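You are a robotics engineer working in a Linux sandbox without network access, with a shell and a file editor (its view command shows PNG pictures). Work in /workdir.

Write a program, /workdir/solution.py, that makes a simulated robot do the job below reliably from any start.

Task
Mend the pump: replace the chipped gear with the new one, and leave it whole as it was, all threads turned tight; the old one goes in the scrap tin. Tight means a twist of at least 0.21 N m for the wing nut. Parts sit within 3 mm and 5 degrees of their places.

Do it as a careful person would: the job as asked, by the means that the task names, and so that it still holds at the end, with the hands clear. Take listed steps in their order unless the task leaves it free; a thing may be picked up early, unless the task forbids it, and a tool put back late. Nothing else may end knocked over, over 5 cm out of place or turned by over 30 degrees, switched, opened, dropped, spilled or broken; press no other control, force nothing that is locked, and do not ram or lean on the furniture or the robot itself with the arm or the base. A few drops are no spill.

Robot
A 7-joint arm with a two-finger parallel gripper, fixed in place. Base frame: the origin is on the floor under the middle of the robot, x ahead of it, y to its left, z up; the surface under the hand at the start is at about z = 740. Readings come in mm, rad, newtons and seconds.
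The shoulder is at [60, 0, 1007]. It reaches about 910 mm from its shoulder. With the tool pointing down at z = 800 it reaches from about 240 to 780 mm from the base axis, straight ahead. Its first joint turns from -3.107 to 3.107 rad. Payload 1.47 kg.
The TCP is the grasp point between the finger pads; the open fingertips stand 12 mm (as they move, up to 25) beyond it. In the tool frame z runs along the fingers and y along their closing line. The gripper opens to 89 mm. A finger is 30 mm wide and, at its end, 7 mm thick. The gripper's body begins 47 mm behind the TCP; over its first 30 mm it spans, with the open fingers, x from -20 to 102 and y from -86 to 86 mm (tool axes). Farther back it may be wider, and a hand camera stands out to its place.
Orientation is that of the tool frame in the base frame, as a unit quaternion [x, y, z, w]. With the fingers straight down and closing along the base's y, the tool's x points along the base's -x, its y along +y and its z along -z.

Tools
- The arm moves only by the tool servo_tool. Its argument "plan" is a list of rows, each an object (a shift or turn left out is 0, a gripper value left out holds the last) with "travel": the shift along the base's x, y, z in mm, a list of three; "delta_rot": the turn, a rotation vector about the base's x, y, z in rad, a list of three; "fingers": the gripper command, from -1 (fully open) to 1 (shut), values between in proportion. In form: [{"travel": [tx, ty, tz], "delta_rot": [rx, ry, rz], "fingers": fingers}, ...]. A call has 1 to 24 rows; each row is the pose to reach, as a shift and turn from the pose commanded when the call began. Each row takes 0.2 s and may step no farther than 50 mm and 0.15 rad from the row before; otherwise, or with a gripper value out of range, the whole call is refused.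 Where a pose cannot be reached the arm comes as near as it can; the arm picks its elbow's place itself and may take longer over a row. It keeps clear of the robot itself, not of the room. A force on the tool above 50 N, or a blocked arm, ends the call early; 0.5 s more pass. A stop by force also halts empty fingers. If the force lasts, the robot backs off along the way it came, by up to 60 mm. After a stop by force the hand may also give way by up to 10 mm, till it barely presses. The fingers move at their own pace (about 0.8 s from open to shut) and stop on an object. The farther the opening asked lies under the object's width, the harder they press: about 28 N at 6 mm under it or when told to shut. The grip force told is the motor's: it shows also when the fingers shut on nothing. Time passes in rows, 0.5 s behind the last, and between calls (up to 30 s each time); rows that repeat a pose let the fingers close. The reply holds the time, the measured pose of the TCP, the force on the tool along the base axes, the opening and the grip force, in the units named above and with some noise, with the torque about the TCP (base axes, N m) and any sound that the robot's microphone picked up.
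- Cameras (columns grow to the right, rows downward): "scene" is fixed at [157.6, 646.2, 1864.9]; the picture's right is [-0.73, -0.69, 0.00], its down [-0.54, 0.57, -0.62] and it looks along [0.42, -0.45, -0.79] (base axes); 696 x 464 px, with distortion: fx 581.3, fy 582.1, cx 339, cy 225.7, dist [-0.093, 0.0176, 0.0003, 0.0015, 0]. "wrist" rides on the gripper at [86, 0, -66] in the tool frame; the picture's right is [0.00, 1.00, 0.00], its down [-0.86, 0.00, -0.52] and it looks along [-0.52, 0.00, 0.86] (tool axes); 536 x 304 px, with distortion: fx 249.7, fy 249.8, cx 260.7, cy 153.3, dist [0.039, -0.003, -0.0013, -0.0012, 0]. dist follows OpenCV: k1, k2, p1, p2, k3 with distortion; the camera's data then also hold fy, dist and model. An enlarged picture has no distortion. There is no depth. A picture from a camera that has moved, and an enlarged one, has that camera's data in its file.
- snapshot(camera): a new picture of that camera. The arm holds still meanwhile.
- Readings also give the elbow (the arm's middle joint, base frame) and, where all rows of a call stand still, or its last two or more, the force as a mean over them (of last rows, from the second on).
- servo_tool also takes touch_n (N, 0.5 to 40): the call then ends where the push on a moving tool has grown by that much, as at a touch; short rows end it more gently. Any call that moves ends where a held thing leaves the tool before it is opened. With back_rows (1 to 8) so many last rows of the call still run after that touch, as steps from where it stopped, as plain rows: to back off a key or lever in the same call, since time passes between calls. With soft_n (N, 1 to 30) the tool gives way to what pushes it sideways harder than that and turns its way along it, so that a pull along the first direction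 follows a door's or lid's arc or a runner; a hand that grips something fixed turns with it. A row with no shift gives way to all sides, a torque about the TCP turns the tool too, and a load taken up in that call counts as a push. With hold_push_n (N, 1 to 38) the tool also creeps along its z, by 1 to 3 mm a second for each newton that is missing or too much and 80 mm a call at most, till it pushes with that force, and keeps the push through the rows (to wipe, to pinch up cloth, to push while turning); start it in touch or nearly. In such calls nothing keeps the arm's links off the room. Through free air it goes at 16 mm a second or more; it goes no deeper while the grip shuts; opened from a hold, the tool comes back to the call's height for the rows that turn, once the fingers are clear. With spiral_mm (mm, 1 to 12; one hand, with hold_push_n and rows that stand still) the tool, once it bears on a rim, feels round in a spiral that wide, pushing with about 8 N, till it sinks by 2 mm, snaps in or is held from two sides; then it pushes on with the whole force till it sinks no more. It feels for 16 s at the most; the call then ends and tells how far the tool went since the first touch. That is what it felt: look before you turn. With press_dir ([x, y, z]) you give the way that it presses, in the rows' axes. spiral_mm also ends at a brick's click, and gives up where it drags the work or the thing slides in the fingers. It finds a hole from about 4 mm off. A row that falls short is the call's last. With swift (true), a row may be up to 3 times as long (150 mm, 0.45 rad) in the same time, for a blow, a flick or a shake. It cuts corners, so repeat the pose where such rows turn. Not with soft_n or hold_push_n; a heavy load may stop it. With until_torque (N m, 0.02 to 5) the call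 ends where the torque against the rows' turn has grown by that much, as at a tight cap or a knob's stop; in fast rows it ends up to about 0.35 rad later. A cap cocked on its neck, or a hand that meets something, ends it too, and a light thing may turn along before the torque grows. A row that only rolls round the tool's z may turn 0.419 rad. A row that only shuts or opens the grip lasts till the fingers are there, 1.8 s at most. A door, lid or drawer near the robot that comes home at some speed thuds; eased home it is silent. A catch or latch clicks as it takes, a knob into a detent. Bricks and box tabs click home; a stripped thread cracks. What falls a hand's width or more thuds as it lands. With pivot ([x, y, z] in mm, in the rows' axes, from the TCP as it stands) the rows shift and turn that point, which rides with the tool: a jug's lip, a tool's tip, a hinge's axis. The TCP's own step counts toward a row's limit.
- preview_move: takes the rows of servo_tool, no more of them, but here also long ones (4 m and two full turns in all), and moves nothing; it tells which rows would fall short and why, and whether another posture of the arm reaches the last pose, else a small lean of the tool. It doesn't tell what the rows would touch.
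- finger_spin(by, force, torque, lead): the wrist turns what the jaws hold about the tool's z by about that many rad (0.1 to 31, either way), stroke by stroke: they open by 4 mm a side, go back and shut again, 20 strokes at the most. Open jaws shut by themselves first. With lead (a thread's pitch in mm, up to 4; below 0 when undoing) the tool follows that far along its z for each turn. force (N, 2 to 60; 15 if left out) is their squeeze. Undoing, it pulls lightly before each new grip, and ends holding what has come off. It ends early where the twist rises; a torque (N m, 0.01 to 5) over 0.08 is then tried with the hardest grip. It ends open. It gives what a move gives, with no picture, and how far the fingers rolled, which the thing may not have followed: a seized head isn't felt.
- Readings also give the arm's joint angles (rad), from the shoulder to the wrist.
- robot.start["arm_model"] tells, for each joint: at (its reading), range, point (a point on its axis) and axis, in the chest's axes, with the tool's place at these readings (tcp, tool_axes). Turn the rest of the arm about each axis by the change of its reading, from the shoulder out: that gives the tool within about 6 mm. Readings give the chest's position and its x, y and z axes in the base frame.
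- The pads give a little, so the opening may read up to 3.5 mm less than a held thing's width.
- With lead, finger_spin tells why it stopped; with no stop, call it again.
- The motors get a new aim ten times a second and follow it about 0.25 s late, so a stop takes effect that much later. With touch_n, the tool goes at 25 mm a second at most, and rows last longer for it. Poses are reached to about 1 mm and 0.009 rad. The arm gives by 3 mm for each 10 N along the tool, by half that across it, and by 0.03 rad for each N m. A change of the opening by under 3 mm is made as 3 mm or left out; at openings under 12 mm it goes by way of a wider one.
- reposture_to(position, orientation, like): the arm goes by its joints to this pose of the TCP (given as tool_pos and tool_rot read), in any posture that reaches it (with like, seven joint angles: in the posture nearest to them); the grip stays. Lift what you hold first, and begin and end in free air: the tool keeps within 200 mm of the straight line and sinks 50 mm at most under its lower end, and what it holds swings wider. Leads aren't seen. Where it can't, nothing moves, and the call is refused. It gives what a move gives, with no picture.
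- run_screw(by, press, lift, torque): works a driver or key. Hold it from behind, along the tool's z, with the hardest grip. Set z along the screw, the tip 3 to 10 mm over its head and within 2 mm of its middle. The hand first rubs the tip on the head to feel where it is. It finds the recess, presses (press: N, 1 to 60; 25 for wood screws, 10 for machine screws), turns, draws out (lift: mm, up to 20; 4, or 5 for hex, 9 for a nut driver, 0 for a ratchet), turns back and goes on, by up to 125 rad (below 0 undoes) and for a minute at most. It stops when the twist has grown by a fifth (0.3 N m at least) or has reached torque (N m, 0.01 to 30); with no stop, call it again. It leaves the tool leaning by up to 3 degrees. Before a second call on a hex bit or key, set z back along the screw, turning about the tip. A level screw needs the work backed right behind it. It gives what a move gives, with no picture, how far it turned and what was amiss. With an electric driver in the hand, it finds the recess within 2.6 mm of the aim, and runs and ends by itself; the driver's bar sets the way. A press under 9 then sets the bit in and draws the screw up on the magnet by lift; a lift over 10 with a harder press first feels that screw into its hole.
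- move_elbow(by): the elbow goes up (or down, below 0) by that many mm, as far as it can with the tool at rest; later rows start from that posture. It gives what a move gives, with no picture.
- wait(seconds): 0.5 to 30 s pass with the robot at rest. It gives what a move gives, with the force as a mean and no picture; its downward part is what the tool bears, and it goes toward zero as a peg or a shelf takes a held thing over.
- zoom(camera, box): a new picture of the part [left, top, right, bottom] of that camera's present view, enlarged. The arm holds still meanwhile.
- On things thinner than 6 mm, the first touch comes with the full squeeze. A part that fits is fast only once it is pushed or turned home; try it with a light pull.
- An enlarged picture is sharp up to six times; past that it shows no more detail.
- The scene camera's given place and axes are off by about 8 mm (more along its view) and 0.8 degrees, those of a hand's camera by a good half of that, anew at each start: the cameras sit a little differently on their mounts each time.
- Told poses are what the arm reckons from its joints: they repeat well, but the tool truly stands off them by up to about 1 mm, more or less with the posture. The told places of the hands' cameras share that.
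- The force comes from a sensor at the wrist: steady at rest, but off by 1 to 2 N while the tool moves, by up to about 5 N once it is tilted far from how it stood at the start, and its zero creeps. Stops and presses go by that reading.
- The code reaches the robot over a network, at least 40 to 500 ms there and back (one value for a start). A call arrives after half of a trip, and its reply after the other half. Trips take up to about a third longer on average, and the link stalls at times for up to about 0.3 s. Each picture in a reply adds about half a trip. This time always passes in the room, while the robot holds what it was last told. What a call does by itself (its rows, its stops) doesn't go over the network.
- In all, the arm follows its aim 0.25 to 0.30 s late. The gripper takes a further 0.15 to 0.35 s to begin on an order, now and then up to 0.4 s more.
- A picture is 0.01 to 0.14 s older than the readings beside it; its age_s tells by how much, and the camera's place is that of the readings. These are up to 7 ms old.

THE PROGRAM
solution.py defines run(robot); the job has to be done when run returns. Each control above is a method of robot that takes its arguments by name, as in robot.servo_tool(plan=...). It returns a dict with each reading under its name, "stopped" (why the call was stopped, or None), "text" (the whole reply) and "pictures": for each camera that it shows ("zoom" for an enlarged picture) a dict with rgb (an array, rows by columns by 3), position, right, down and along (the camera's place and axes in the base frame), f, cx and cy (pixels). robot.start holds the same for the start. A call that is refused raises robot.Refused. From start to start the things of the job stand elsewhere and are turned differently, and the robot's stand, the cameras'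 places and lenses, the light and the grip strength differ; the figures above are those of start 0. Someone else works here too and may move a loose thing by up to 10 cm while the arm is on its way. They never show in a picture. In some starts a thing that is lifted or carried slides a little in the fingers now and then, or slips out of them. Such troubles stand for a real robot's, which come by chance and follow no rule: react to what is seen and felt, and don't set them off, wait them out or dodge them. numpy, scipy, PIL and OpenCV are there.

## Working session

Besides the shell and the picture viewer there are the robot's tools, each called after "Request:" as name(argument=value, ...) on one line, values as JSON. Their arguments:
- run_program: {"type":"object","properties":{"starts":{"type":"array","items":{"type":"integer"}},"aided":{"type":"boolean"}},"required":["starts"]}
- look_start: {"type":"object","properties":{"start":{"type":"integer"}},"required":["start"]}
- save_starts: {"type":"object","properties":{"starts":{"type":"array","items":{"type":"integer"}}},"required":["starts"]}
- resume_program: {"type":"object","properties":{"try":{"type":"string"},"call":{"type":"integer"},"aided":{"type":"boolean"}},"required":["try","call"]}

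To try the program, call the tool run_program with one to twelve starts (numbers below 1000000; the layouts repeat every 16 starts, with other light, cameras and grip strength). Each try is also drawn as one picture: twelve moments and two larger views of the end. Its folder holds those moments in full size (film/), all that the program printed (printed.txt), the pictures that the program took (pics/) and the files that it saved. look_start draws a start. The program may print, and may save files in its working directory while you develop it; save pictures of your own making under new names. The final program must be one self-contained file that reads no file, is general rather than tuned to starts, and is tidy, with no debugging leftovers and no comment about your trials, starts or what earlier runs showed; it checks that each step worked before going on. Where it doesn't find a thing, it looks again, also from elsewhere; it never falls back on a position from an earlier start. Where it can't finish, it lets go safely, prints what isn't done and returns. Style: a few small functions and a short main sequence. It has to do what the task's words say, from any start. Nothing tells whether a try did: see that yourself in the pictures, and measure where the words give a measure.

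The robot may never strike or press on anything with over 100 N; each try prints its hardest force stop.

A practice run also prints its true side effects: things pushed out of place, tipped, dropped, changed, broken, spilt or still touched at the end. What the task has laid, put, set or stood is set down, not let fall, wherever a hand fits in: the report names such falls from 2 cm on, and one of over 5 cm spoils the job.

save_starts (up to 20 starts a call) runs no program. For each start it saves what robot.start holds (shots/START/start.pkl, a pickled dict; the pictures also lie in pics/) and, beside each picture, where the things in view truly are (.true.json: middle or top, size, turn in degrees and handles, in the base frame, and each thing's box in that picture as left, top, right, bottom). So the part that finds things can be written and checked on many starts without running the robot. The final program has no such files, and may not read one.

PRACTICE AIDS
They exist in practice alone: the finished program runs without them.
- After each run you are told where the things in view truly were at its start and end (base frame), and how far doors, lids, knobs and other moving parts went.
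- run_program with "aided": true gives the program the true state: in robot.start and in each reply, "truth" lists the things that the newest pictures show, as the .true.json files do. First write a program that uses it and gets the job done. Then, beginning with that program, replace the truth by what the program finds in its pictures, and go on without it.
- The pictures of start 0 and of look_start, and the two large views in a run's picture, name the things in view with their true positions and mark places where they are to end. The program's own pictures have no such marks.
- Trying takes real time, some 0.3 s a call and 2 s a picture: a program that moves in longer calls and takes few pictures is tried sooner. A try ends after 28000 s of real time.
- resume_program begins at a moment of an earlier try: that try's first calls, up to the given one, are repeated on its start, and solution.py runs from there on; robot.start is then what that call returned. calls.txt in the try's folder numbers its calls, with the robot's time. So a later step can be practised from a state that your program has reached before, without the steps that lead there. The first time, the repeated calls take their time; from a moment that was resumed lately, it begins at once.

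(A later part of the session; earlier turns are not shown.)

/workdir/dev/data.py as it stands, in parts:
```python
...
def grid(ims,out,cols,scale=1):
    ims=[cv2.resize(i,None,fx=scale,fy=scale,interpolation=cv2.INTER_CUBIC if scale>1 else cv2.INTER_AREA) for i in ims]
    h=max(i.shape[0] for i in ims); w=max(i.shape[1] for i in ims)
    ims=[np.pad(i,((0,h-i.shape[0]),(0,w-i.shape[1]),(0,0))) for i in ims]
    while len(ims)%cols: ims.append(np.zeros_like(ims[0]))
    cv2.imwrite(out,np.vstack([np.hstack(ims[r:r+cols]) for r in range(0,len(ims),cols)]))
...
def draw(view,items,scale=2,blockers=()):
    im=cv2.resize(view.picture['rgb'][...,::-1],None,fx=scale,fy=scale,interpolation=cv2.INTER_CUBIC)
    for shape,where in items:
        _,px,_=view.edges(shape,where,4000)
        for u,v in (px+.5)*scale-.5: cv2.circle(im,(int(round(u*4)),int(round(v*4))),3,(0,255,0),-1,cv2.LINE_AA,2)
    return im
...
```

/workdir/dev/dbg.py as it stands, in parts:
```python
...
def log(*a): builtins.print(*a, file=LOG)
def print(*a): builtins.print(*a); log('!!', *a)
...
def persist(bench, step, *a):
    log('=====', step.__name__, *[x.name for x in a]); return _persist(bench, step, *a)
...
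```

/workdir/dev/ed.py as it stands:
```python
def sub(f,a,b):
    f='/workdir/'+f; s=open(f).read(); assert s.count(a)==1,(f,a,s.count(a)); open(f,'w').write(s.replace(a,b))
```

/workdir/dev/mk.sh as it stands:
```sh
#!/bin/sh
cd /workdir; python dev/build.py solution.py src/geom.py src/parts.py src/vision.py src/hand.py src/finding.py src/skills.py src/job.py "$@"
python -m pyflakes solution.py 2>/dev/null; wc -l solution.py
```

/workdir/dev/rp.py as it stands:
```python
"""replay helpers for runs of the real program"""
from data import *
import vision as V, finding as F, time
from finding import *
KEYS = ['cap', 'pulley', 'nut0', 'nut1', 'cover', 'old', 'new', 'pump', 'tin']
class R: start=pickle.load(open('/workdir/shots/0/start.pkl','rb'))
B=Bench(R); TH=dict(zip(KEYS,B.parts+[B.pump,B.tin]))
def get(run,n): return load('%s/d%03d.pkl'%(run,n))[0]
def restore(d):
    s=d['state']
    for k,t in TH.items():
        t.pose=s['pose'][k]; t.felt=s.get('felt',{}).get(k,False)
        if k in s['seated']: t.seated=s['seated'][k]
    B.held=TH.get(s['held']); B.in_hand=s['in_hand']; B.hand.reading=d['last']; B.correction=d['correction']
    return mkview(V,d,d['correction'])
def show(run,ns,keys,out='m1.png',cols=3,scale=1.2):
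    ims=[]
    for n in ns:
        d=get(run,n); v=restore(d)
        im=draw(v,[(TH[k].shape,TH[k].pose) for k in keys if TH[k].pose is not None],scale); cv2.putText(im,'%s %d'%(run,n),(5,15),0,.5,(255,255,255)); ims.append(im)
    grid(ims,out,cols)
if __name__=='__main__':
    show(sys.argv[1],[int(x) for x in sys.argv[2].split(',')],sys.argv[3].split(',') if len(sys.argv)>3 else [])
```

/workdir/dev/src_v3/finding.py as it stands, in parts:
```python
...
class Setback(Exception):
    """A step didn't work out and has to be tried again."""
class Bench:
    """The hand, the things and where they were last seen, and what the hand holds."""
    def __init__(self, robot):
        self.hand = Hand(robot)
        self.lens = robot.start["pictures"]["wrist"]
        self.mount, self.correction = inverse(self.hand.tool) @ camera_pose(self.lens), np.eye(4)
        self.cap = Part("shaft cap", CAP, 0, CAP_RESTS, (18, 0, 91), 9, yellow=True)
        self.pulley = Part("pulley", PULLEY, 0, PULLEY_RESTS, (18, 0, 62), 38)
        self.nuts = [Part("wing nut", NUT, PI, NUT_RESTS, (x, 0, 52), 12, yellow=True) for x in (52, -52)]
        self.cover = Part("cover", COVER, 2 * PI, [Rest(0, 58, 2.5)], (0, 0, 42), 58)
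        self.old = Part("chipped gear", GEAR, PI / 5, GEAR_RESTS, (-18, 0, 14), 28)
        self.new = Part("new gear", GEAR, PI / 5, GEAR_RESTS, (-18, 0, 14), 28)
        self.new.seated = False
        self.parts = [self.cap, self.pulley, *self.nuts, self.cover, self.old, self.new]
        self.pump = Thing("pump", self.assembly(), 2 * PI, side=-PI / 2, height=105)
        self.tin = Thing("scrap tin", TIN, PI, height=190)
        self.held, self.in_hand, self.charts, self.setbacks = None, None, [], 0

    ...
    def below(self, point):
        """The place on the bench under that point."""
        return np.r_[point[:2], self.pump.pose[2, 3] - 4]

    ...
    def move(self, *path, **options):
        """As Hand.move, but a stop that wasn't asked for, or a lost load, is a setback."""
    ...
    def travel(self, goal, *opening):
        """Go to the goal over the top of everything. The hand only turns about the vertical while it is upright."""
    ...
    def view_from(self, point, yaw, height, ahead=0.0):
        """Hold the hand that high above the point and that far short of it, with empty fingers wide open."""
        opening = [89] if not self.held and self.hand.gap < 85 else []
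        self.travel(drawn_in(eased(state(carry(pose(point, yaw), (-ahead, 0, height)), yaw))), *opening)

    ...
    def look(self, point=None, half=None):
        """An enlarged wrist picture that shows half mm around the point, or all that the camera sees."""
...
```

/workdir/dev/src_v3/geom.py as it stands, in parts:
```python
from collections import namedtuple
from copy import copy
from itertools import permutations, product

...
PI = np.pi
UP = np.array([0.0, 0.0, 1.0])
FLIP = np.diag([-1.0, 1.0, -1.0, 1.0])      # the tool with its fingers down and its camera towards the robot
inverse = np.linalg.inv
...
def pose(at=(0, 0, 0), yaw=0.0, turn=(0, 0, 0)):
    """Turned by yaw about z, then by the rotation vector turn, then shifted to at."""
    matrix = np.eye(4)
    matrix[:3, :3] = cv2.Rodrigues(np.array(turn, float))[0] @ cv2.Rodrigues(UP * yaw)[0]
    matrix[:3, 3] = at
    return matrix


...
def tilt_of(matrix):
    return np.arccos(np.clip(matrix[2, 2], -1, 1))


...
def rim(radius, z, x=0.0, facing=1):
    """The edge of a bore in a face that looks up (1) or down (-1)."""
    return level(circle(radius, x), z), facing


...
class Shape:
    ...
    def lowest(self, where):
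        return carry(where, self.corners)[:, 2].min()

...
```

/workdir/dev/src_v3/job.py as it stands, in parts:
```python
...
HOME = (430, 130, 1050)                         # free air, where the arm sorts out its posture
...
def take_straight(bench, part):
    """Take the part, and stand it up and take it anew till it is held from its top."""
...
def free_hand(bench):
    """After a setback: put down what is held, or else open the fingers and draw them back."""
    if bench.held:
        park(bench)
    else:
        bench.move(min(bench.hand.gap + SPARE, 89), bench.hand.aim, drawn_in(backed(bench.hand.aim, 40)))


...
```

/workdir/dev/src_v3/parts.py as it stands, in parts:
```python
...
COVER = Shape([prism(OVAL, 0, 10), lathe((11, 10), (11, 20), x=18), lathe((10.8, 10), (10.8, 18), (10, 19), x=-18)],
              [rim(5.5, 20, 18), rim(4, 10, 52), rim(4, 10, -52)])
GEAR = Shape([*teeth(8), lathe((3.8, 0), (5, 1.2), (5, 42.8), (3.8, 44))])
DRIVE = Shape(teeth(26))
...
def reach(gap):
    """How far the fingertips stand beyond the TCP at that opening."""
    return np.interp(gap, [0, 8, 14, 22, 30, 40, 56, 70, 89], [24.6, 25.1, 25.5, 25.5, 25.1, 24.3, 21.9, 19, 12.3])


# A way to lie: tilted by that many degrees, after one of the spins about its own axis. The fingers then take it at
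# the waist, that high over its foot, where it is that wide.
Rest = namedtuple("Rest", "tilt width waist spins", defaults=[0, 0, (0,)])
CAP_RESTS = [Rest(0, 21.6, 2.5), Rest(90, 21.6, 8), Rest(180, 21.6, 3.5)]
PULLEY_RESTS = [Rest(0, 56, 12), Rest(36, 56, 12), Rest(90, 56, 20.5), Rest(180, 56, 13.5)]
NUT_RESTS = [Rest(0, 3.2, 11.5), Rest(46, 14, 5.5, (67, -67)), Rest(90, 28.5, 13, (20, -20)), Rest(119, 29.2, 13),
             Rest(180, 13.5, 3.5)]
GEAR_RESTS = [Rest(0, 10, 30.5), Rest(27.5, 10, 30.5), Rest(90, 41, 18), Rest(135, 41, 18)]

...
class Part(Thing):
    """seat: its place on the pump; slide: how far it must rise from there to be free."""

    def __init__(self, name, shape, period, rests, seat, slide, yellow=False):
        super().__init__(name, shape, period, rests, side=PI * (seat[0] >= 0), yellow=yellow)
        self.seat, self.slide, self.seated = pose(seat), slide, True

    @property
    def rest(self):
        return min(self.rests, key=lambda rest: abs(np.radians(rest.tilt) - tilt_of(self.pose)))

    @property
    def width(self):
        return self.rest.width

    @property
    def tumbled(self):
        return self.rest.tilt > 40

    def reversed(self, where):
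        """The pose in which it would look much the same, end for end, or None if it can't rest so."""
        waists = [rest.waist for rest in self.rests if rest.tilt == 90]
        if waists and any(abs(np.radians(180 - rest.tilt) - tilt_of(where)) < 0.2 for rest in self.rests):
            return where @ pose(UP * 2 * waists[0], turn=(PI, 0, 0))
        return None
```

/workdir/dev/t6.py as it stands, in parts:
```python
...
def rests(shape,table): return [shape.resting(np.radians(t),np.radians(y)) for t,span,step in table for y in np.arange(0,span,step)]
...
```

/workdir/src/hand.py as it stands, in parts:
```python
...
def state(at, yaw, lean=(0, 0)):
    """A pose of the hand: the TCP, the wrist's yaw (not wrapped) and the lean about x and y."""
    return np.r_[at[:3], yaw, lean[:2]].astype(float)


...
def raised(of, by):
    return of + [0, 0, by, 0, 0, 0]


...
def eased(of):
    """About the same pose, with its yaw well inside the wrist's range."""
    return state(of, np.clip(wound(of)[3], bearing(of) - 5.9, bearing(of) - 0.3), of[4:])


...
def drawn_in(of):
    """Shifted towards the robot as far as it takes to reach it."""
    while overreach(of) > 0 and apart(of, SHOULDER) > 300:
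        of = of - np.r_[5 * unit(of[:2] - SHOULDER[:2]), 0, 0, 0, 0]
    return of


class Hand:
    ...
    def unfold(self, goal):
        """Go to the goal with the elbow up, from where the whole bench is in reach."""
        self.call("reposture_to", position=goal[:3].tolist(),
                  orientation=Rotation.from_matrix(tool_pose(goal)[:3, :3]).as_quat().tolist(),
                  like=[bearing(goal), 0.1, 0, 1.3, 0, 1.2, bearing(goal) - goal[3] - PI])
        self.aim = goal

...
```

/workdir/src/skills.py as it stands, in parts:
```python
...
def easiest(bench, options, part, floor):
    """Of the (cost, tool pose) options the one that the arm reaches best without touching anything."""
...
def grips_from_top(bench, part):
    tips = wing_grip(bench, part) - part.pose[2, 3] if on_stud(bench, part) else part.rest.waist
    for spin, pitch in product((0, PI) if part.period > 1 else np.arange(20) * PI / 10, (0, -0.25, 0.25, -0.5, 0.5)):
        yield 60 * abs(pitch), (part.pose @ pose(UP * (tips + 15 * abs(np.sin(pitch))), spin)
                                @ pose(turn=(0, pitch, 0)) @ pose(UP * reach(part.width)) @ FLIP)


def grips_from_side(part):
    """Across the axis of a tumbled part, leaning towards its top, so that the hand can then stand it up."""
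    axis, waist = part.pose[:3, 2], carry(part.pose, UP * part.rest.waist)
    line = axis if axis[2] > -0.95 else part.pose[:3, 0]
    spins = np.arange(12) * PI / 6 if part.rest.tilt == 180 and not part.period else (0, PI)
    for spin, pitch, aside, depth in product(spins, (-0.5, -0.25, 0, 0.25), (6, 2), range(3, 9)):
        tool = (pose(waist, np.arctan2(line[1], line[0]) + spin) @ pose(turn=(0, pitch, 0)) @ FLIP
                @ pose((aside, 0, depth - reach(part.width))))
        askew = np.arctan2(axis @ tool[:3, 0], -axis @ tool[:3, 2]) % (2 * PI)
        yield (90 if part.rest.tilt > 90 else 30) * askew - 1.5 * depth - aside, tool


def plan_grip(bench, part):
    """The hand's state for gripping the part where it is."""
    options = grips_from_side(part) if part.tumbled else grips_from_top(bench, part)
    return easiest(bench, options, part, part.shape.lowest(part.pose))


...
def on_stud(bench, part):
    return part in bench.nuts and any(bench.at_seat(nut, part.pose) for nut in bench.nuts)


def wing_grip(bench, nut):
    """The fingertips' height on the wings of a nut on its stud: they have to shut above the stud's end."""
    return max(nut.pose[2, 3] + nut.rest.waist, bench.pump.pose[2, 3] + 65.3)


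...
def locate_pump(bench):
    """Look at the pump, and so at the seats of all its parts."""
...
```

```bash
cd /workdir; export PYTHONDONTWRITEBYTECODE=1; cat > dev/t9.py <<'EOF'
from ed import sub
sub('src/geom.py', '''from copy import copy
''', '''from contextlib import suppress
from copy import copy
''')
sub('src/parts.py', '''              [rim(5.5, 20, 18), rim(4, 10, 52), rim(4, 10, -52)])''', '''              [rim(5.5, 20, 18), rim(4, 10, 52), rim(4, 10, -52)]
              + [rim(radius, 0, x, facing=-1) for radius, x in ((5.5, 18), (5.5, -18), (4, 52), (4, -52))])''')
sub('src/parts.py', '''# A way to lie: tilted by that many degrees, after one of the spins about its own axis. The fingers then take it at
# the waist, that high over its foot, where it is that wide.
Rest = namedtuple("Rest", "tilt width waist spins", defaults=[0, 0, (0,)])
''', '''# A way to lie: tilted by that many degrees, after one of the spins about its own axis. The fingers then take it at
# the waist, that high over its foot, where it is that wide. Crosswise is a second grip, along the part's length.
Rest = namedtuple("Rest", "tilt width waist spins crosswise", defaults=[0, 0, (0,), False])
''')
sub('src/parts.py', '''NUT_RESTS = [Rest(0, 3.2, 11.5), Rest(46, 14, 5.5, (67, -67)), Rest(90, 28.5, 13, (20, -20)), Rest(119, 29.2, 13),
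             Rest(180, 13.5, 3.5)]
''', '''NUT_RESTS = [Rest(0, 3.2, 11.5), Rest(0, 29.2, 4, (), crosswise=True), Rest(46, 14, 5.5, (67, -67)),
             Rest(90, 28.5, 13, (20, -20)), Rest(119, 29.2, 13), Rest(180, 13.5, 3.5)]
COVER_RESTS = [Rest(0, 58, 2.5), Rest(0, 58, 11.5, (), crosswise=True), Rest(22, 58, 2.5, (0, 90, 180, 270)),
               Rest(180, 58, 5)]
''')
sub('src/parts.py', '''    """seat: its place on the pump; slide: how far it must rise from there to be free."""

    def __init__(self, name, shape, period, rests, seat, slide, yellow=False):
        super().__init__(name, shape, period, rests, side=PI * (seat[0] >= 0), yellow=yellow)
        self.seat, self.slide, self.seated = pose(seat), slide, True

    @property
    def rest(self):
        return min(self.rests, key=lambda rest: abs(np.radians(rest.tilt) - tilt_of(self.pose)))

    @property
    def width(self):
        return self.rest.width

    @property
    def tumbled(self):
        return self.rest.tilt > 40

    def reversed(self, where):
        """The pose in which it would look much the same, end for end, or None if it can't rest so."""
        waists = [rest.waist for rest in self.rests if rest.tilt == 90]
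        if waists and any(abs(np.radians(180 - rest.tilt) - tilt_of(where)) < 0.2 for rest in self.rests):
            return where @ pose(UP * 2 * waists[0], turn=(PI, 0, 0))
        return None''', '''    """seat: its place on the pump; slide: how far it must rise from there to be free; belly: the height of its
    widest part; rest: how it lay when it was last gripped."""

    def __init__(self, name, shape, period, rests, seat, slide, belly, yellow=False):
        super().__init__(name, shape, period, rests, side=PI * (seat[0] >= 0), yellow=yellow)
        self.seat, self.slide, self.belly, self.seated, self.rest = pose(seat), slide, belly, True, rests[0]

    @property
    def width(self):
        return self.rest.width

    @property
    def tumbled(self):
        return self.rest.tilt > 40

    def present_rests(self):
        tilt = min((rest.tilt for rest in self.rests), key=lambda tilt: abs(np.radians(tilt) - tilt_of(self.pose)))
        return [rest for rest in self.rests if rest.tilt == tilt]

    def reversed(self, where):
        """The pose in which it would look much the same, end for end, or None if it can't rest so."""
        if any(abs(np.radians(180 - rest.tilt) - tilt_of(where)) < 0.2 for rest in self.rests):
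            return where @ pose(UP * 2 * self.belly, turn=(PI, 0, 0))
        return None''')
sub('src/finding.py', '(18, 0, 91), 9, yellow=True', '(18, 0, 91), 9, 8, yellow=True')
sub('src/finding.py', '(18, 0, 62), 38)', '(18, 0, 62), 38, 20.5)')
sub('src/finding.py', '(x, 0, 52), 12, yellow', '(x, 0, 52), 12, 13, yellow')
sub('src/finding.py', '[Rest(0, 58, 2.5)], (0, 0, 42), 58)', 'COVER_RESTS, (0, 0, 42), 58, 5)')
sub('src/finding.py', '''GEAR_RESTS, (-18, 0, 14), 28)
        self.new = Part("new gear", GEAR, PI / 5, GEAR_RESTS, (-18, 0, 14), 28)''', '''GEAR_RESTS, (-18, 0, 14), 28, 18)
        self.new = Part("new gear", GEAR, PI / 5, GEAR_RESTS, (-18, 0, 14), 28, 18)''')
sub('src/skills.py', '''    tips = wing_grip(bench, part) - part.pose[2, 3] if on_stud(bench, part) else part.rest.waist
    for spin, pitch in product((0, PI) if part.period > 1 else np.arange(20) * PI / 10, (0, -0.25, 0.25, -0.5, 0.5)):
        yield 60 * abs(pitch), (part.pose @ pose(UP * (tips + 15 * abs(np.sin(pitch))), spin)
                                @ pose(turn=(0, pitch, 0)) @ pose(UP * reach(part.width)) @ FLIP)
''', '''    """Along the axis of a part that stands. Far out the hand has to lean, which it can do about its closing line."""
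    tips = wing_grip(bench, part) - part.pose[2, 3] if on_stud(bench, part) else part.rest.waist
    spins, pitches = (0, PI) if part.period > 1 else np.arange(20) * PI / 10, (0, -0.25, 0.25, -0.5, 0.5)
    if part.rest.crosswise:
        spins, pitches = (PI / 2, -PI / 2), pitches[1:]
    for spin, pitch in product(spins, pitches):
        yield 60 * abs(pitch), (part.pose @ pose(UP * (tips + 15 * abs(np.sin(pitch))), spin)
                                @ pose(turn=(0, pitch, 0)) @ pose(UP * reach(part.width)) @ FLIP)
''')
sub('src/skills.py', '''def grips_from_side(part):''', '''def grips_from_side(bench, part):''')
sub('src/skills.py', '''    for spin, pitch, aside, depth in product(spins, (-0.5, -0.25, 0, 0.25), (6, 2), range(3, 9)):
        tool = (pose(waist, np.arctan2(line[1], line[0]) + spin) @ pose(turn=(0, pitch, 0)) @ FLIP
                @ pose((aside, 0, depth - reach(part.width))))
        askew = np.arctan2(axis @ tool[:3, 0], -axis @ tool[:3, 2]) % (2 * PI)
        yield (90 if part.rest.tilt > 90 else 30) * askew - 1.5 * depth - aside, tool


def plan_grip(bench, part):
    """The hand's state for gripping the part where it is."""
    options = grips_from_side(part) if part.tumbled else grips_from_top(bench, part)
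    return easiest(bench, options, part, part.shape.lowest(part.pose))
''', '''    pitches = np.arange(-1.0 if part is bench.cover else -0.5, 0.3, 0.25)
    for spin, roll, pitch, aside, depth in product(spins, (0, -0.2, 0.2, -0.4, 0.4), pitches, (6, 2), range(3, 9)):
        tool = (pose(waist, np.arctan2(line[1], line[0]) + spin) @ pose(turn=(roll, 0, 0)) @ pose(turn=(0, pitch, 0))
                @ FLIP @ pose((aside, 0, depth - reach(part.width))))
        askew = np.arctan2(axis @ tool[:3, 0], -axis @ tool[:3, 2]) % (2 * PI)
        yield (90 if part.rest.tilt > 90 else 30) * askew + 400 * abs(roll) - 1.5 * depth - aside, tool


def plan_grip(bench, part):
    """Settle how to grip the part where it is, and return the hand's state for that."""
    for part.rest in part.present_rests():
        options = (grips_from_side if part.tumbled else grips_from_top)(bench, part)
        with suppress(Setback):
            return easiest(bench, options, part, part.shape.lowest(part.pose))
    raise Setback(f"the {part.name} is out of the hand's reach")
''')
sub('src/skills.py', 'nut.pose[2, 3] + nut.rest.waist', 'nut.pose[2, 3] + nut.rests[0].waist')
EOF
cd dev && python t9.py; cd ..; cat > dev/drop2.py <<'EOF'
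def toss(bench, part, rng, k):
    """let the cover fall from over the pump, as a slip would"""
    seat = bench.pump.pose @ part.seat
    goal = easiest(bench, [(0, seat @ pose(yaw=spin) @ inverse(bench.in_hand)) for spin in (0, PI)], part, seat[2, 3] - 9)
    shift = rng.normal(0, [2, 20, 40][k % 3], 2)
    goal = raised(goal, rng.uniform(75, 92)) + np.r_[shift, 0, rng.normal(0, 0.3) * (k % 3 > 0), 0, 0]
    bench.travel(drawn_in(goal)); log('TOSS', part.name, shift.round())
    part.near, part.pose, bench.held = bench.below(goal), None, None
    bench.move(bench.hand.gap + 20, bench.hand.aim, bench.hand.aim)
def again(bench, part, rng, k):
    locate_pump(bench); take_straight(bench, part); toss(bench, part, rng, k)
def _persist(bench, step, *arguments):
    hand = bench.hand
    for bench.setbacks in range(5):
        try:
            if bench.setbacks: free_hand(bench)
            if abs(hand.reading["joint angles"][2]) > 0.6:
                bench.travel(eased(state(HOME, hand.aim[3]))); hand.unfold(hand.aim)
            step(bench, *arguments); return True
        except (Setback, hand.robot.Refused) as setback: print(f"Setback: {setback}.")
    return False
def _run(robot):
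    bench = Bench(robot); rng = np.random.default_rng(int(robot.start['pictures']['wrist']['rgb'].sum()))
    bench.hand.unfold(state(HOME, 0))
    persist(bench, calibrate); persist(bench, survey)
    for part in (bench.cap, bench.pulley, *bench.nuts): persist(bench, take_off, part)
    for k in range(7):
        log('===== again', k)
        if not _persist(bench, again, bench.cover, rng, k): print('FAILED', k); break
    bench.view_from(bench.pump.middle, 0, 230, 70); bench.look()
EOF
dev/mk.sh dev/dbg.py dev/drop2.py
```

```text
1389 solution.py
```

Request:
run_program(starts=[87,98,99,100,101,102], aided=true)

```text
start 87: the program ran to its end; ended at 655 s after 288 calls; force stops 0; side effects: none; picture: runs/023_start87/film.png
truly, at the start (base frame, mm): new gear middle [547.0, 6.0, 761.0], turned 9.0 degrees; pump cover middle [685.0, 230.0, 804.0], turned -90.0 degrees; belt pulley middle [685.0, 248.0, 828.0], turned -90.0 degrees; wing nut middle [685.0, 282.0, 813.0], turned -90.0 degrees; wing nut middle [685.0, 178.0, 813.0], turned -90.0 degrees; yellow shaft cap middle [685.0, 248.0, 851.0], turned -90.0 degrees; tin top [790.0, -20.0, 756.0], turned -90.0 degrees
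truly, at the end (base frame, mm): drive gear middle [684.0, 248.0, 809.0], turned -91.0 degrees; new gear middle [547.0, 6.0, 761.0], turned 9.0 degrees; pump cover middle [611.0, 217.0, 778.0], turned -68.0 degrees; belt pulley middle [495.0, 149.0, 754.0], turned -90.0 degrees; wing nut middle [595.0, 89.0, 761.0], turned 90.0 degrees; yellow shaft cap middle [493.0, 281.0, 748.0], turned -113.0 degrees; chipped gear middle [685.0, 213.0, 788.0], turned -72.0 degrees; tin top [790.0, -20.0, 756.0], turned -90.0 degrees; pump body middle [685.0, 230.0, 784.0], turned -90.0 degrees; pump parts board middle [725.0, 230.0, 751.0], turned -90.0 degrees; scrap tin middle [790.0, -20.0, 767.0], turned -90.0 degrees; gear pump leaflet middle [997.0, 232.0, 873.0], turned -89.0 degrees
Setback: the cover is out of the hand's reach.
Setback: the cover is out of the hand's reach.
Setback: the cover is out of the hand's reach.
Setback: the cover is out of the hand's reach.
Setback: the cover is out of the hand's reach.
FAILED 3

start 98: the program ran to its end; ended at 1117 s after 515 calls; force stops 0; side effects: none; picture: runs/023_start98/film.png
truly, at the start (base frame, mm): new gear middle [559.0, 151.0, 774.0], turned 44.0 degrees; pump cover middle [585.0, 280.0, 804.0], turned -90.0 degrees; belt pulley middle [585.0, 298.0, 828.0], turned -90.0 degrees; wing nut middle [585.0, 332.0, 813.0], turned -90.0 degrees; wing nut middle [585.0, 228.0, 813.0], turned -90.0 degrees; yellow shaft cap middle [585.0, 298.0, 851.0], turned -90.0 degrees; tin top [645.0, 37.0, 756.0], turned 86.0 degrees; pump body middle [585.0, 280.0, 784.0], turned -90.0 degrees; pump parts board middle [625.0, 280.0, 751.0], turned -90.0 degrees; scrap tin middle [645.0,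 37.0, 767.0], turned 86.0 degrees
truly, at the end (base frame, mm): drive gear middle [585.0, 299.0, 809.0], turned -91.0 degrees; new gear middle [559.0, 151.0, 774.0], turned 44.0 degrees; pump cover middle [505.0, 293.0, 763.0], turned -97.0 degrees; belt pulley middle [393.0, 320.0, 754.0], turned -90.0 degrees; wing nut middle [423.0, 210.0, 749.0], turned -90.0 degrees; wing nut middle [402.0, 110.0, 749.0], turned 90.0 degrees; yellow shaft cap middle [522.0, 440.0, 760.0], turned -90.0 degrees; chipped gear middle [584.0, 263.0, 788.0], turned -73.0 degrees; tin top [645.0, 37.0, 756.0], turned 86.0 degrees; pump body middle [585.0, 281.0, 784.0], turned -90.0 degrees; pump parts board middle [625.0, 280.0, 751.0], turned -90.0 degrees; scrap tin middle [645.0, 37.0, 767.0], turned 86.0 degrees; gear pump leaflet middle [895.0, 276.0, 873.0], turned -90.0 degrees
Setback: the cover has moved.
Setback: something is in the way at the cover.
Setback: something is in the way at the cover.
Setback: the cover has moved.
Setback: something is in the way at the cover.
Setback: the cover has moved.
Setback: something is in the way at the cover.
Setback: the cover has moved.
FAILED 6

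start 99: the program ran to its end; ended at 597 s after 299 calls; force stops 0; side effects: none; picture: runs/023_start99/film.png
truly, at the start (base frame, mm): new gear middle [493.0, -83.0, 774.0], turned -66.0 degrees; pump cover middle [585.0, 180.0, 804.0], turned -90.0 degrees; belt pulley middle [585.0, 198.0, 828.0], turned -90.0 degrees; wing nut middle [585.0, 232.0, 813.0], turned -90.0 degrees; wing nut middle [585.0, 128.0, 813.0], turned -90.0 degrees; yellow shaft cap middle [585.0, 198.0, 851.0], turned -90.0 degrees; tin top [690.0, -70.0, 756.0], turned -90.0 degrees; pump body middle [585.0, 180.0, 784.0], turned -90.0 degrees; scrap tin middle [690.0, -70.0, 767.0], turned -90.0 degrees
truly, at the end (base frame, mm): drive gear middle [584.0, 198.0, 809.0], turned -90.0 degrees; new gear middle [493.0, -83.0, 774.0], turned -66.0 degrees; pump cover middle [502.0, 143.0, 762.0], turned 90.0 degrees; belt pulley middle [412.0, 222.0, 754.0], turned -90.0 degrees; wing nut middle [493.0, 31.0, 761.0], turned -89.0 degrees; wing nut middle [422.0, 102.0, 749.0], turned 91.0 degrees; yellow shaft cap middle [523.0, 342.0, 760.0], turned -90.0 degrees; chipped gear middle [584.0, 162.0, 788.0], turned -72.0 degrees; tin top [690.0, -70.0, 756.0], turned -90.0 degrees; pump body middle [584.0, 180.0, 784.0], turned -90.0 degrees; pump parts board middle [625.0, 180.0, 751.0], turned -90.0 degrees; scrap tin middle [690.0, -70.0, 767.0], turned -90.0 degrees; gear pump leaflet middle [895.0, 180.0, 873.0], turned -90.0 degrees
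Setback: something is in the way at the cover.
Setback: something is in the way at the cover.
Setback: something is in the way at the cover.
Setback: something is in the way at the cover.
Setback: something is in the way at the cover.
FAILED 2

start 100: the program ran to its end; ended at 587 s after 296 calls; force stops 0; side effects: none; picture: runs/023_start100/film.png
truly, at the start (base frame, mm): new gear middle [517.0, -2.0, 774.0], turned -36.0 degrees; pump cover middle [585.0, 280.0, 804.0], turned -90.0 degrees; belt pulley middle [585.0, 298.0, 828.0], turned -90.0 degrees; wing nut middle [585.0, 332.0, 813.0], turned -90.0 degrees; wing nut middle [585.0, 228.0, 813.0], turned -90.0 degrees; yellow shaft cap middle [585.0, 298.0, 851.0], turned -90.0 degrees; tin top [690.0, 30.0, 756.0], turned -90.0 degrees; pump body middle [585.0, 280.0, 784.0], turned -90.0 degrees; scrap tin middle [690.0, 30.0, 767.0], turned -90.0 degrees; pump parts board middle [625.0, 280.0, 751.0], turned -90.0 degrees
truly, at the end (base frame, mm): drive gear middle [585.0, 298.0, 809.0], turned -90.0 degrees; new gear middle [517.0, -2.0, 774.0], turned -36.0 degrees; pump cover middle [665.0, 273.0, 762.0], turned -92.0 degrees; belt pulley middle [413.0, 320.0, 754.0], turned -90.0 degrees; wing nut middle [433.0, 200.0, 749.0], turned -90.0 degrees; wing nut middle [503.0, 119.0, 761.0], turned 90.0 degrees; yellow shaft cap middle [513.0, 440.0, 760.0], turned -90.0 degrees; chipped gear middle [584.0, 262.0, 788.0], turned -72.0 degrees; tin top [690.0, 30.0, 756.0], turned -90.0 degrees; pump body middle [584.0, 280.0, 784.0], turned -90.0 degrees; pump parts board middle [625.0, 280.0, 751.0], turned -90.0 degrees; scrap tin middle [690.0, 30.0,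 767.0], turned -90.0 degrees; gear pump leaflet middle [900.0, 280.0, 873.0], turned -90.0 degrees
Setback: the cover has moved.
Setback: something is in the way at the cover.
Setback: something is in the way at the cover.
Setback: something is in the way at the cover.
Setback: something is in the way at the cover.
Setback: something is in the way at the cover.
FAILED 2

start 101: the program ran to its end; ended at 766 s after 336 calls; force stops 0; side effects: none; picture: runs/023_start101/film.png
truly, at the start (base frame, mm): new gear middle [535.0, -93.0, 774.0], turned -109.0 degrees; pump cover middle [585.0, 180.0, 804.0], turned -90.0 degrees; belt pulley middle [585.0, 198.0, 828.0], turned -90.0 degrees; wing nut middle [585.0, 232.0, 813.0], turned -90.0 degrees; wing nut middle [585.0, 128.0, 813.0], turned -90.0 degrees; yellow shaft cap middle [585.0, 198.0, 851.0], turned -90.0 degrees; tin top [690.0, -70.0, 756.0], turned -90.0 degrees; pump body middle [585.0, 180.0, 784.0], turned -90.0 degrees; pump parts board middle [625.0, 180.0, 751.0], turned -90.0 degrees
truly, at the end (base frame, mm): drive gear middle [585.0, 197.0, 809.0], turned -90.0 degrees; new gear middle [535.0, -93.0, 774.0], turned -109.0 degrees; pump cover middle [512.0, 148.0, 769.0], turned -73.0 degrees; belt pulley middle [392.0, 227.0, 754.0], turned -70.0 degrees; wing nut middle [434.0, 101.0, 749.0], turned -90.0 degrees; wing nut middle [494.0, 21.0, 761.0], turned 90.0 degrees; yellow shaft cap middle [543.0, 352.0, 760.0], turned -90.0 degrees; chipped gear middle [585.0, 162.0, 788.0], turned -72.0 degrees; tin top [690.0, -70.0, 756.0], turned -90.0 degrees; pump body middle [585.0, 180.0, 784.0], turned -90.0 degrees; pump parts board middle [625.0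, 180.0, 751.0], turned -90.0 degrees; scrap tin middle [690.0, -70.0, 767.0], turned -90.0 degrees; gear pump leaflet middle [895.0, 180.0, 873.0], turned -90.0 degrees
Setback: something is in the way at the cover.
Setback: something is in the way at the cover.
Setback: something is in the way at the cover.
Setback: something is in the way at the cover.
Setback: something is in the way at the cover.
FAILED 3

start 102: the program ran to its end; ended at 579 s after 276 calls; force stops 0; side effects: none; picture: runs/023_start102/film.png
truly, at the start (base frame, mm): new gear middle [584.0, -37.0, 774.0], turned 54.0 degrees; pump cover middle [685.0, 230.0, 804.0], turned -90.0 degrees; belt pulley middle [685.0, 248.0, 828.0], turned -90.0 degrees; wing nut middle [685.0, 282.0, 813.0], turned -90.0 degrees; wing nut middle [685.0, 178.0, 813.0], turned -90.0 degrees; yellow shaft cap middle [685.0, 248.0, 851.0], turned -90.0 degrees; tin top [790.0, -20.0, 756.0], turned -90.0 degrees
truly, at the end (base frame, mm): drive gear middle [685.0, 248.0, 809.0], turned -91.0 degrees; new gear middle [584.0, -37.0, 774.0], turned 54.0 degrees; pump cover middle [608.0, 257.0, 763.0], turned -99.0 degrees; belt pulley middle [494.0, 98.0, 754.0], turned -90.0 degrees; wing nut middle [524.0, 368.0, 749.0], turned -90.0 degrees; wing nut middle [594.0, 87.0, 761.0], turned 90.0 degrees; yellow shaft cap middle [525.0, 238.0, 748.0], turned -90.0 degrees; chipped gear middle [685.0, 212.0, 788.0], turned -72.0 degrees; tin top [790.0, -20.0, 756.0], turned -90.0 degrees; pump body middle [685.0, 230.0, 784.0], turned -90.0 degrees; pump parts board middle [725.0, 230.0, 751.0], turned -90.0 degrees; scrap tin middle [790.0, -20.0, 767.0], turned -90.0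 degrees; gear pump leaflet middle [995.0, 230.0, 873.0], turned -90.0 degrees
Setback: something is in the way at the cover.
Setback: something is in the way at the cover.
Setback: something is in the way at the cover.
Setback: something is in the way at the cover.
Setback: something is in the way at the cover.
FAILED 1
```

```bash
cd /workdir; for s in 87 98 99 100 101 102; do echo "## $s"; awk '/===== again 0/{p=1} p' runs/023_start$s/log.txt | grep -E '=====|TOSS|!!|REFINE2|INHAND' | cut -c1-170 | uniq | head -40; done
```

```text
## 87
===== again 0
    REFINE2f 0.49 cover at [684.6 229.9 803.3] yaw 90.1 tilt 0.0 | err [-0.4 -0.1 -0.7] yaw -90.0 tilt 0
    INHAND [-0.   0.1 24.8] pitch 0.0 cover at [685.  230.  893.9] yaw 90.4 tilt 0.2 | err [-0.  -1.  -1.1] yaw -90.0 tilt 0
TOSS cover [1. 1.]
===== again 1
    REFINE2 0.54 cover at [685.  228.6 850.2] yaw 91.5 tilt 17.0 | err [ 0.  -0.4 -1.8] yaw -89.0 tilt 17
    INHAND [-0.6  0.1 24.9] pitch 0.0 cover at [685.1 228.4 882.9] yaw 91.4 tilt 16.9 | err [ 0.1 -0.6 -1.1] yaw -89.0 tilt 17
TOSS cover [-13.  21.]
===== again 2
    REFINE2 0.31 cover at [528.6 310.1 764.4] yaw -130.0 tilt 0.0 | err [-0.4 -0.9  0.4] yaw -130.0 tilt 2
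    INHAND [ 0.2  0.  25. ] pitch 0.0 cover at [528.4 310.8 796.2] yaw -129.8 tilt 0.3 | err [-0.6 -0.2 -0.8] yaw -130.0 tilt 2
TOSS cover [-66.  -4.]
===== again 3
!! Setback: the cover is out of the hand's reach.
!! FAILED 3
## 98
===== again 0
    REFINE2f 0.54 cover at [584.  280.1 802.5] yaw 89.9 tilt 0.0 | err [-1.   0.1 -1.5] yaw -90.0 tilt 0
    INHAND [-0.4 -0.4 25.8] pitch 0.0 cover at [584.2 279.4 892.4] yaw 90.2 tilt 0.1 | err [-0.8 -0.6 -1.6] yaw -90.0 tilt 0
TOSS cover [-2. -4.]
===== again 1
    REFINE2 0.57 cover at [504.7 334.8 777.6] yaw 103.2 tilt 18.8 | err [-0.3 -0.2 -0.4] yaw -79.0 tilt 19
    INHAND [-0.5  0.3 24.4] pitch 0.0 cover at [504.5 334.5 810.5] yaw 103.1 tilt 18.9 | err [-0.5 -0.5 -1.5] yaw -78.0 tilt 19
TOSS cover [  5. -20.]
===== again 2
    REFINE2 0.49 cover at [650.1 211.6 783. ] yaw 162.6 tilt 23.5 | err [-1.9  0.6 -2. ] yaw -16.0 tilt 23
    INHAND [-0.8 -0.1 23.6] pitch 0.0 cover at [650.2 211.6 816.8] yaw 162.8 tilt 23.4 | err [-1.8  0.6 -1.2] yaw -16.0 tilt 23
TOSS cover [-26.  -5.]
===== again 3
    REFINE2 0.69 cover at [493.7 275.9 760.5] yaw -80.7 tilt 178.0 | err [-0.3 -0.1 -2.5] yaw 57.0 tilt 178
    INHAND [-7.3  0.   7.4] pitch -179.2 cover at [494.2 277.3 794.7] yaw -79.5 tilt 178.2 | err [ 0.2  0.3 -2.3] yaw 57.0 tilt 178
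    REFINE2 0.68 cover at [294.2 485.8 749. ] yaw -169.0 tilt 179.4 | err [ 0.2 -1.2 -1. ] yaw -37.0 tilt 180
    INHAND [-9.2  0.3 12.7] pitch 150.8 cover at [295.  485.9 781.8] yaw 147.6 tilt 179.5 | err [ 0.  -1.1 -1.2] yaw -37.0 tilt 180
    REFINE2 0.02 cover at [370.8 447.5 747.8] yaw -24.7 tilt 0.0 | err [ 19.8 -91.5  -2.2] yaw 155.0 tilt 0
!! Setback: the cover has moved.
    REFINE2 0.53 cover at [350.7 538.9 747.6] yaw -24.5 tilt 0.0 | err [-0.3 -0.1 -2.4] yaw 155.0 tilt 0
    INHAND [ 0.3 -0.5 22.3] pitch 0.0 cover at [350.5 538.7 781.3] yaw -24.4 tilt 0.2 | err [-0.5 -0.3 -1.7] yaw 156.0 tilt 0
TOSS cover [-1. -1.]
===== again 4
    REFINE2 0.59 cover at [502.3 273.  763.9] yaw 75.5 tilt 155.1 | err [-0.7  0.  -1.1] yaw -104.0 tilt 155
!! Setback: something is in the way at the cover.
    REFINE2 0.61 cover at [502.  272.7 763.6] yaw 78.1 tilt 154.9 | err [-1.  -0.3 -1.4] yaw -104.0 tilt 155
!! Setback: something is in the way at the cover.
    REFINE2 0.54 cover at [502.2 273.4 761.2] yaw -116.1 tilt 176.5 | err [-0.8  0.4 -1.8] yaw -98.0 tilt 177
    INHAND [-7.3  0.  17.8] pitch 165.4 cover at [502.4 274.4 789.7] yaw -117.0 tilt 177.8 | err [-0.6  0.4 -1.3] yaw -98.0 tilt 178
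    REFINE2 0.66 cover at [ 386.6 -121.   749.5] yaw 153.6 tilt 179.1 | err [-0.4 -1.  -0.5] yaw -90.0 tilt 180
    INHAND [-8.9 -0.3 11.5] pitch 151.0 cover at [ 386.5 -120.9  782.9] yaw 166.8 tilt 179.4 | err [-0.5 -0.9 -0.1] yaw -91.0 tilt 180
    REFINE2 0.56 cover at [389.4  -5.3 748.6] yaw 92.6 tilt 0.0 | err [-0.6 -1.3 -1.4] yaw -87.0 tilt 0
    INHAND [ 0.2 -0.2 23.2] pitch 0.0 cover at [389.1  -5.1 782.4] yaw 92.8 tilt 0.2 | err [-0.9 -1.1 -0.6] yaw -87.0 tilt 0
TOSS cover [-1. -4.]
===== again 5
    REFINE2 0.61 cover at [518.1 226.4 777.3] yaw 78.3 tilt 17.4 | err [-0.9  0.4 -1.7] yaw -101.0 tilt 17
    INHAND [-2.1 -0.1 27.3] pitch 14.5 cover at [517.7 226.  809.9] yaw 78.5 tilt 17.2 | err [-1.3  0.  -2.1] yaw -101.0 tilt 17
    REFINE2 0.53 cover at [331.9 469.8 748. ] yaw 89.6 tilt 0.0 | err [-1.1 -1.2 -2. ] yaw -90.0 tilt 0
    INHAND [-0.  -0.4 22.8] pitch 0.0 cover at [331.6 469.5 781.6] yaw 89.7 tilt 0.2 | err [-0.4 -1.5 -1.4] yaw -90.0 tilt 0
TOSS cover [-16.   2.]
## 99
===== again 0
    REFINE2f 0.48 cover at [583.6 180.1 803.6] yaw 90.6 tilt 0.0 | err [-0.4  0.1 -0.4] yaw -90.0 tilt 0
    INHAND [-0.5 -0.1 23.9] pitch 0.0 cover at [583.7 179.5 894.1] yaw 90.8 tilt 0.1 | err [-0.3 -0.5 -0.9] yaw -90.0 tilt 0
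TOSS cover [ 1. -4.]
===== again 1
    REFINE2 0.52 cover at [661.  117.8 768. ] yaw 100.5 tilt 11.7 | err [-1.   0.8 -1. ] yaw -80.0 tilt 11
    INHAND [ 0.5  0.4 24.9] pitch 0.0 cover at [661.2 117.1 801.3] yaw 100.7 tilt 11.4 | err [-0.8  1.1 -0.7] yaw -80.0 tilt 12
TOSS cover [-13.  -1.]
===== again 2
    REFINE2 0.47 cover at [502.  143.4 761.4] yaw -89.8 tilt 0.0 | err [-0.   0.4 -0.6] yaw 90.0 tilt 0
!! Setback: something is in the way at the cover.
    REFINE2 0.48 cover at [501.9 143.5 761.6] yaw -89.8 tilt 0.0 | err [-0.1  0.5 -0.4] yaw 90.0 tilt 0
!! Setback: something is in the way at the cover.
    REFINE2 0.47 cover at [501.6 143.4 761.5] yaw -89.8 tilt 0.0 | err [-0.4  0.4 -0.5] yaw 90.0 tilt 0
!! Setback: something is in the way at the cover.
    REFINE2 0.49 cover at [501.9 143.7 761.5] yaw -89.8 tilt 0.0 | err [-0.1  0.7 -0.5] yaw 90.0 tilt 0
!! Setback: something is in the way at the cover.
    REFINE2 0.46 cover at [501.7 143.7 761.5] yaw -89.7 tilt 0.0 | err [-0.3  0.7 -0.5] yaw 90.0 tilt 0
!! Setback: something is in the way at the cover.
!! FAILED 2
## 100
===== again 0
    REFINE2f 0.49 cover at [584.3 279.4 803.5] yaw 89.7 tilt 0.0 | err [ 0.3 -0.6 -0.5] yaw -90.0 tilt 0
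    INHAND [ 0.1  0.2 23.9] pitch 0.0 cover at [584.1 278.9 894.9] yaw 89.8 tilt 0.0 | err [ 0.1 -1.1 -0.1] yaw -90.0 tilt 0
TOSS cover [1. 0.]
===== again 1
    REFINE2 0.55 cover at [583.6 279.2 801.6] yaw 89.6 tilt 0.0 | err [-0.4 -0.8 -2.4] yaw -90.0 tilt 0
!! Setback: the cover has moved.
    REFINE2 0.52 cover at [584.5 279.7 803.3] yaw 89.6 tilt 0.0 | err [ 0.5 -0.3 -0.7] yaw -90.0 tilt 0
    INHAND [-0.4  0.3 23.8] pitch 0.0 cover at [584.3 279.6 893.8] yaw 89.5 tilt 0.1 | err [ 0.3 -0.4 -0.2] yaw -90.0 tilt 0
TOSS cover [ 6. -6.]
===== again 2
    REFINE2 0.59 cover at [665.  273.4 761.3] yaw -41.3 tilt 179.4 | err [-0.   0.4 -0.7] yaw -92.0 tilt 180
!! Setback: something is in the way at the cover.
    REFINE2 0.57 cover at [663.7 273.4 760.3] yaw -58.8 tilt 177.8 | err [-1.3  0.4 -1.7] yaw -92.0 tilt 180
!! Setback: something is in the way at the cover.
    REFINE2 0.62 cover at [665.1 273.9 761.6] yaw -80.5 tilt 179.6 | err [ 0.1  0.9 -0.4] yaw -92.0 tilt 180
!! Setback: something is in the way at the cover.
    REFINE2 0.63 cover at [665.1 273.2 761.5] yaw 18.4 tilt 179.4 | err [ 0.1  0.2 -0.5] yaw -92.0 tilt 180
!! Setback: something is in the way at the cover.
    REFINE2 0.50 cover at [665.  273.3 761.6] yaw 12.7 tilt 179.5 | err [-0.   0.3 -0.4] yaw -92.0 tilt 180
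!! Setback: something is in the way at the cover.
!! FAILED 2
## 101
===== again 0
    REFINE2f 0.51 cover at [584.9 179.9 803.4] yaw 90.0 tilt 0.0 | err [-0.1 -0.1 -0.6] yaw -90.0 tilt 0
    INHAND [-0.3  0.1 23.7] pitch 0.0 cover at [584.8 179.3 894.4] yaw 90.2 tilt 0.1 | err [-0.2 -0.7 -0.6] yaw -90.0 tilt 0
TOSS cover [ 0. -5.]
===== again 1
    REFINE2 0.51 cover at [588.8 167.5 846.6] yaw 90.0 tilt 32.6 | err [-0.2 -0.5 -1.4] yaw -93.0 tilt 33
    INHAND [-0.5  0.6 23.1] pitch 0.0 cover at [589.7 166.8 878.9] yaw 89.8 tilt 32.7 | err [ 0.7 -0.2 -1.1] yaw -93.0 tilt 32
TOSS cover [-31.  14.]
===== again 2
    REFINE2 0.60 cover at [467.5 206.8 758.6] yaw 3.7 tilt 161.5 | err [-0.5 -0.2 -0.4] yaw -147.0 tilt 162
    INHAND [-3.3  0.   9.7] pitch 161.4 cover at [467.3 206.5 790.1] yaw 3.7 tilt 161.5 | err [-1.7 -0.5 -0.9] yaw -164.0 tilt 162
    REFINE2 0.46 cover at [355.7 428.5 749.3] yaw 139.1 tilt 0.0 | err [ 0.7 -0.5 -0.7] yaw -41.0 tilt 0
    INHAND [ 0.1  0.3 23.5] pitch 0.0 cover at [356.2 428.5 782.3] yaw 139.3 tilt 0.2 | err [ 0.2 -0.5 -0.7] yaw -41.0 tilt 0
TOSS cover [-10. -23.]
===== again 3
    REFINE2 0.47 cover at [511.8 147.2 768.9] yaw 107.3 tilt 11.4 | err [-0.2 -0.8 -0.1] yaw -73.0 tilt 12
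!! Setback: something is in the way at the cover.
    REFINE2 0.58 cover at [512.1 147.6 768.5] yaw 107.3 tilt 11.4 | err [ 0.1 -0.4 -0.5] yaw -73.0 tilt 12
!! Setback: something is in the way at the cover.
    REFINE2 0.48 cover at [511.7 147.6 769.6] yaw 107.3 tilt 11.5 | err [-0.3 -0.4  0.6] yaw -73.0 tilt 12
!! Setback: something is in the way at the cover.
    REFINE2 0.54 cover at [512.1 147.7 768.2] yaw 107.3 tilt 11.2 | err [ 0.1 -0.3 -0.8] yaw -73.0 tilt 12
!! Setback: something is in the way at the cover.
    REFINE2 0.49 cover at [511.9 147.5 769.1] yaw 107.2 tilt 11.5 | err [-0.1 -0.5  0.1] yaw -73.0 tilt 12
!! Setback: something is in the way at the cover.
!! FAILED 3
## 102
===== again 0
    REFINE2f 0.28 cover at [683.3 230.1 803.5] yaw 90.5 tilt 0.0 | err [-1.7  0.1 -0.5] yaw -90.0 tilt 0
    INHAND [ 0.6  0.3 20.4] pitch 0.0 cover at [681.6 229.8 892.5] yaw 89.7 tilt 0.2 | err [-0.4 -0.2 -0.5] yaw -90.0 tilt 0
TOSS cover [-2. -2.]
===== again 1
    REFINE2 0.54 cover at [607.5 256.7 762. ] yaw 69.0 tilt 177.3 | err [-0.5 -0.3 -1. ] yaw -99.0 tilt 177
!! Setback: something is in the way at the cover.
    REFINE2 0.48 cover at [607.6 256.9 761.7] yaw 73.7 tilt 176.6 | err [-0.4 -0.1 -1.3] yaw -99.0 tilt 177
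!! Setback: something is in the way at the cover.
    REFINE2 0.62 cover at [607.2 256.5 761.4] yaw 71.1 tilt 177.6 | err [-0.8 -0.5 -1.6] yaw -99.0 tilt 177
!! Setback: something is in the way at the cover.
    REFINE2 0.53 cover at [607.7 256.5 761.7] yaw 61.1 tilt 177.0 | err [-0.3 -0.5 -1.3] yaw -99.0 tilt 177
!! Setback: something is in the way at the cover.
    REFINE2 0.59 cover at [607.6 256.7 761.5] yaw 69.4 tilt 178.0 | err [-0.4 -0.3 -1.5] yaw -99.0 tilt 177
!! Setback: something is in the way at the cover.
!! FAILED 1
```

```bash
cd /workdir; export PYTHONDONTWRITEBYTECODE=1; cat > dev/t9.py <<'EOF'
from rp import *
import glob
ims=[]
for s in (87,98,99,100,101,102):
    fs=sorted(glob.glob('/workdir/runs/023_start%d/d*.pkl'%s)); n=int(fs[-1][-7:-4])
    d=get('023_start%d'%s,n); v=restore(d)
    im=draw(v,[(TH['cover'].shape,TH['cover'].pose)] if TH['cover'].pose is not None else [],1.0); cv2.putText(im,str(s),(5,15),0,.5,(255,255,255)); ims.append(im)
    print(s,[(t['centre'],t['yaw'],t['tilt']) for t in d['truth'] if t['name']=='pump cover'], im.shape)
grid(ims,'m1.png',2)
EOF
cd dev; python t9.py
```

```text
87 [([611.0, 217.0, 778.0], -68.0, 39)] (306, 536, 3)
98 [([505.0, 293.0, 763.0], -97.0, 177)] (306, 536, 3)
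99 [([502.0, 143.0, 762.0], 90.0, 0)] (306, 536, 3)
100 [([665.0, 273.0, 762.0], -92.0, 180)] (306, 536, 3)
101 [([512.0, 148.0, 769.0], -73.0, 12)] (306, 536, 3)
102 [([608.0, 257.0, 763.0], -99.0, 177)] (306, 536, 3)
```

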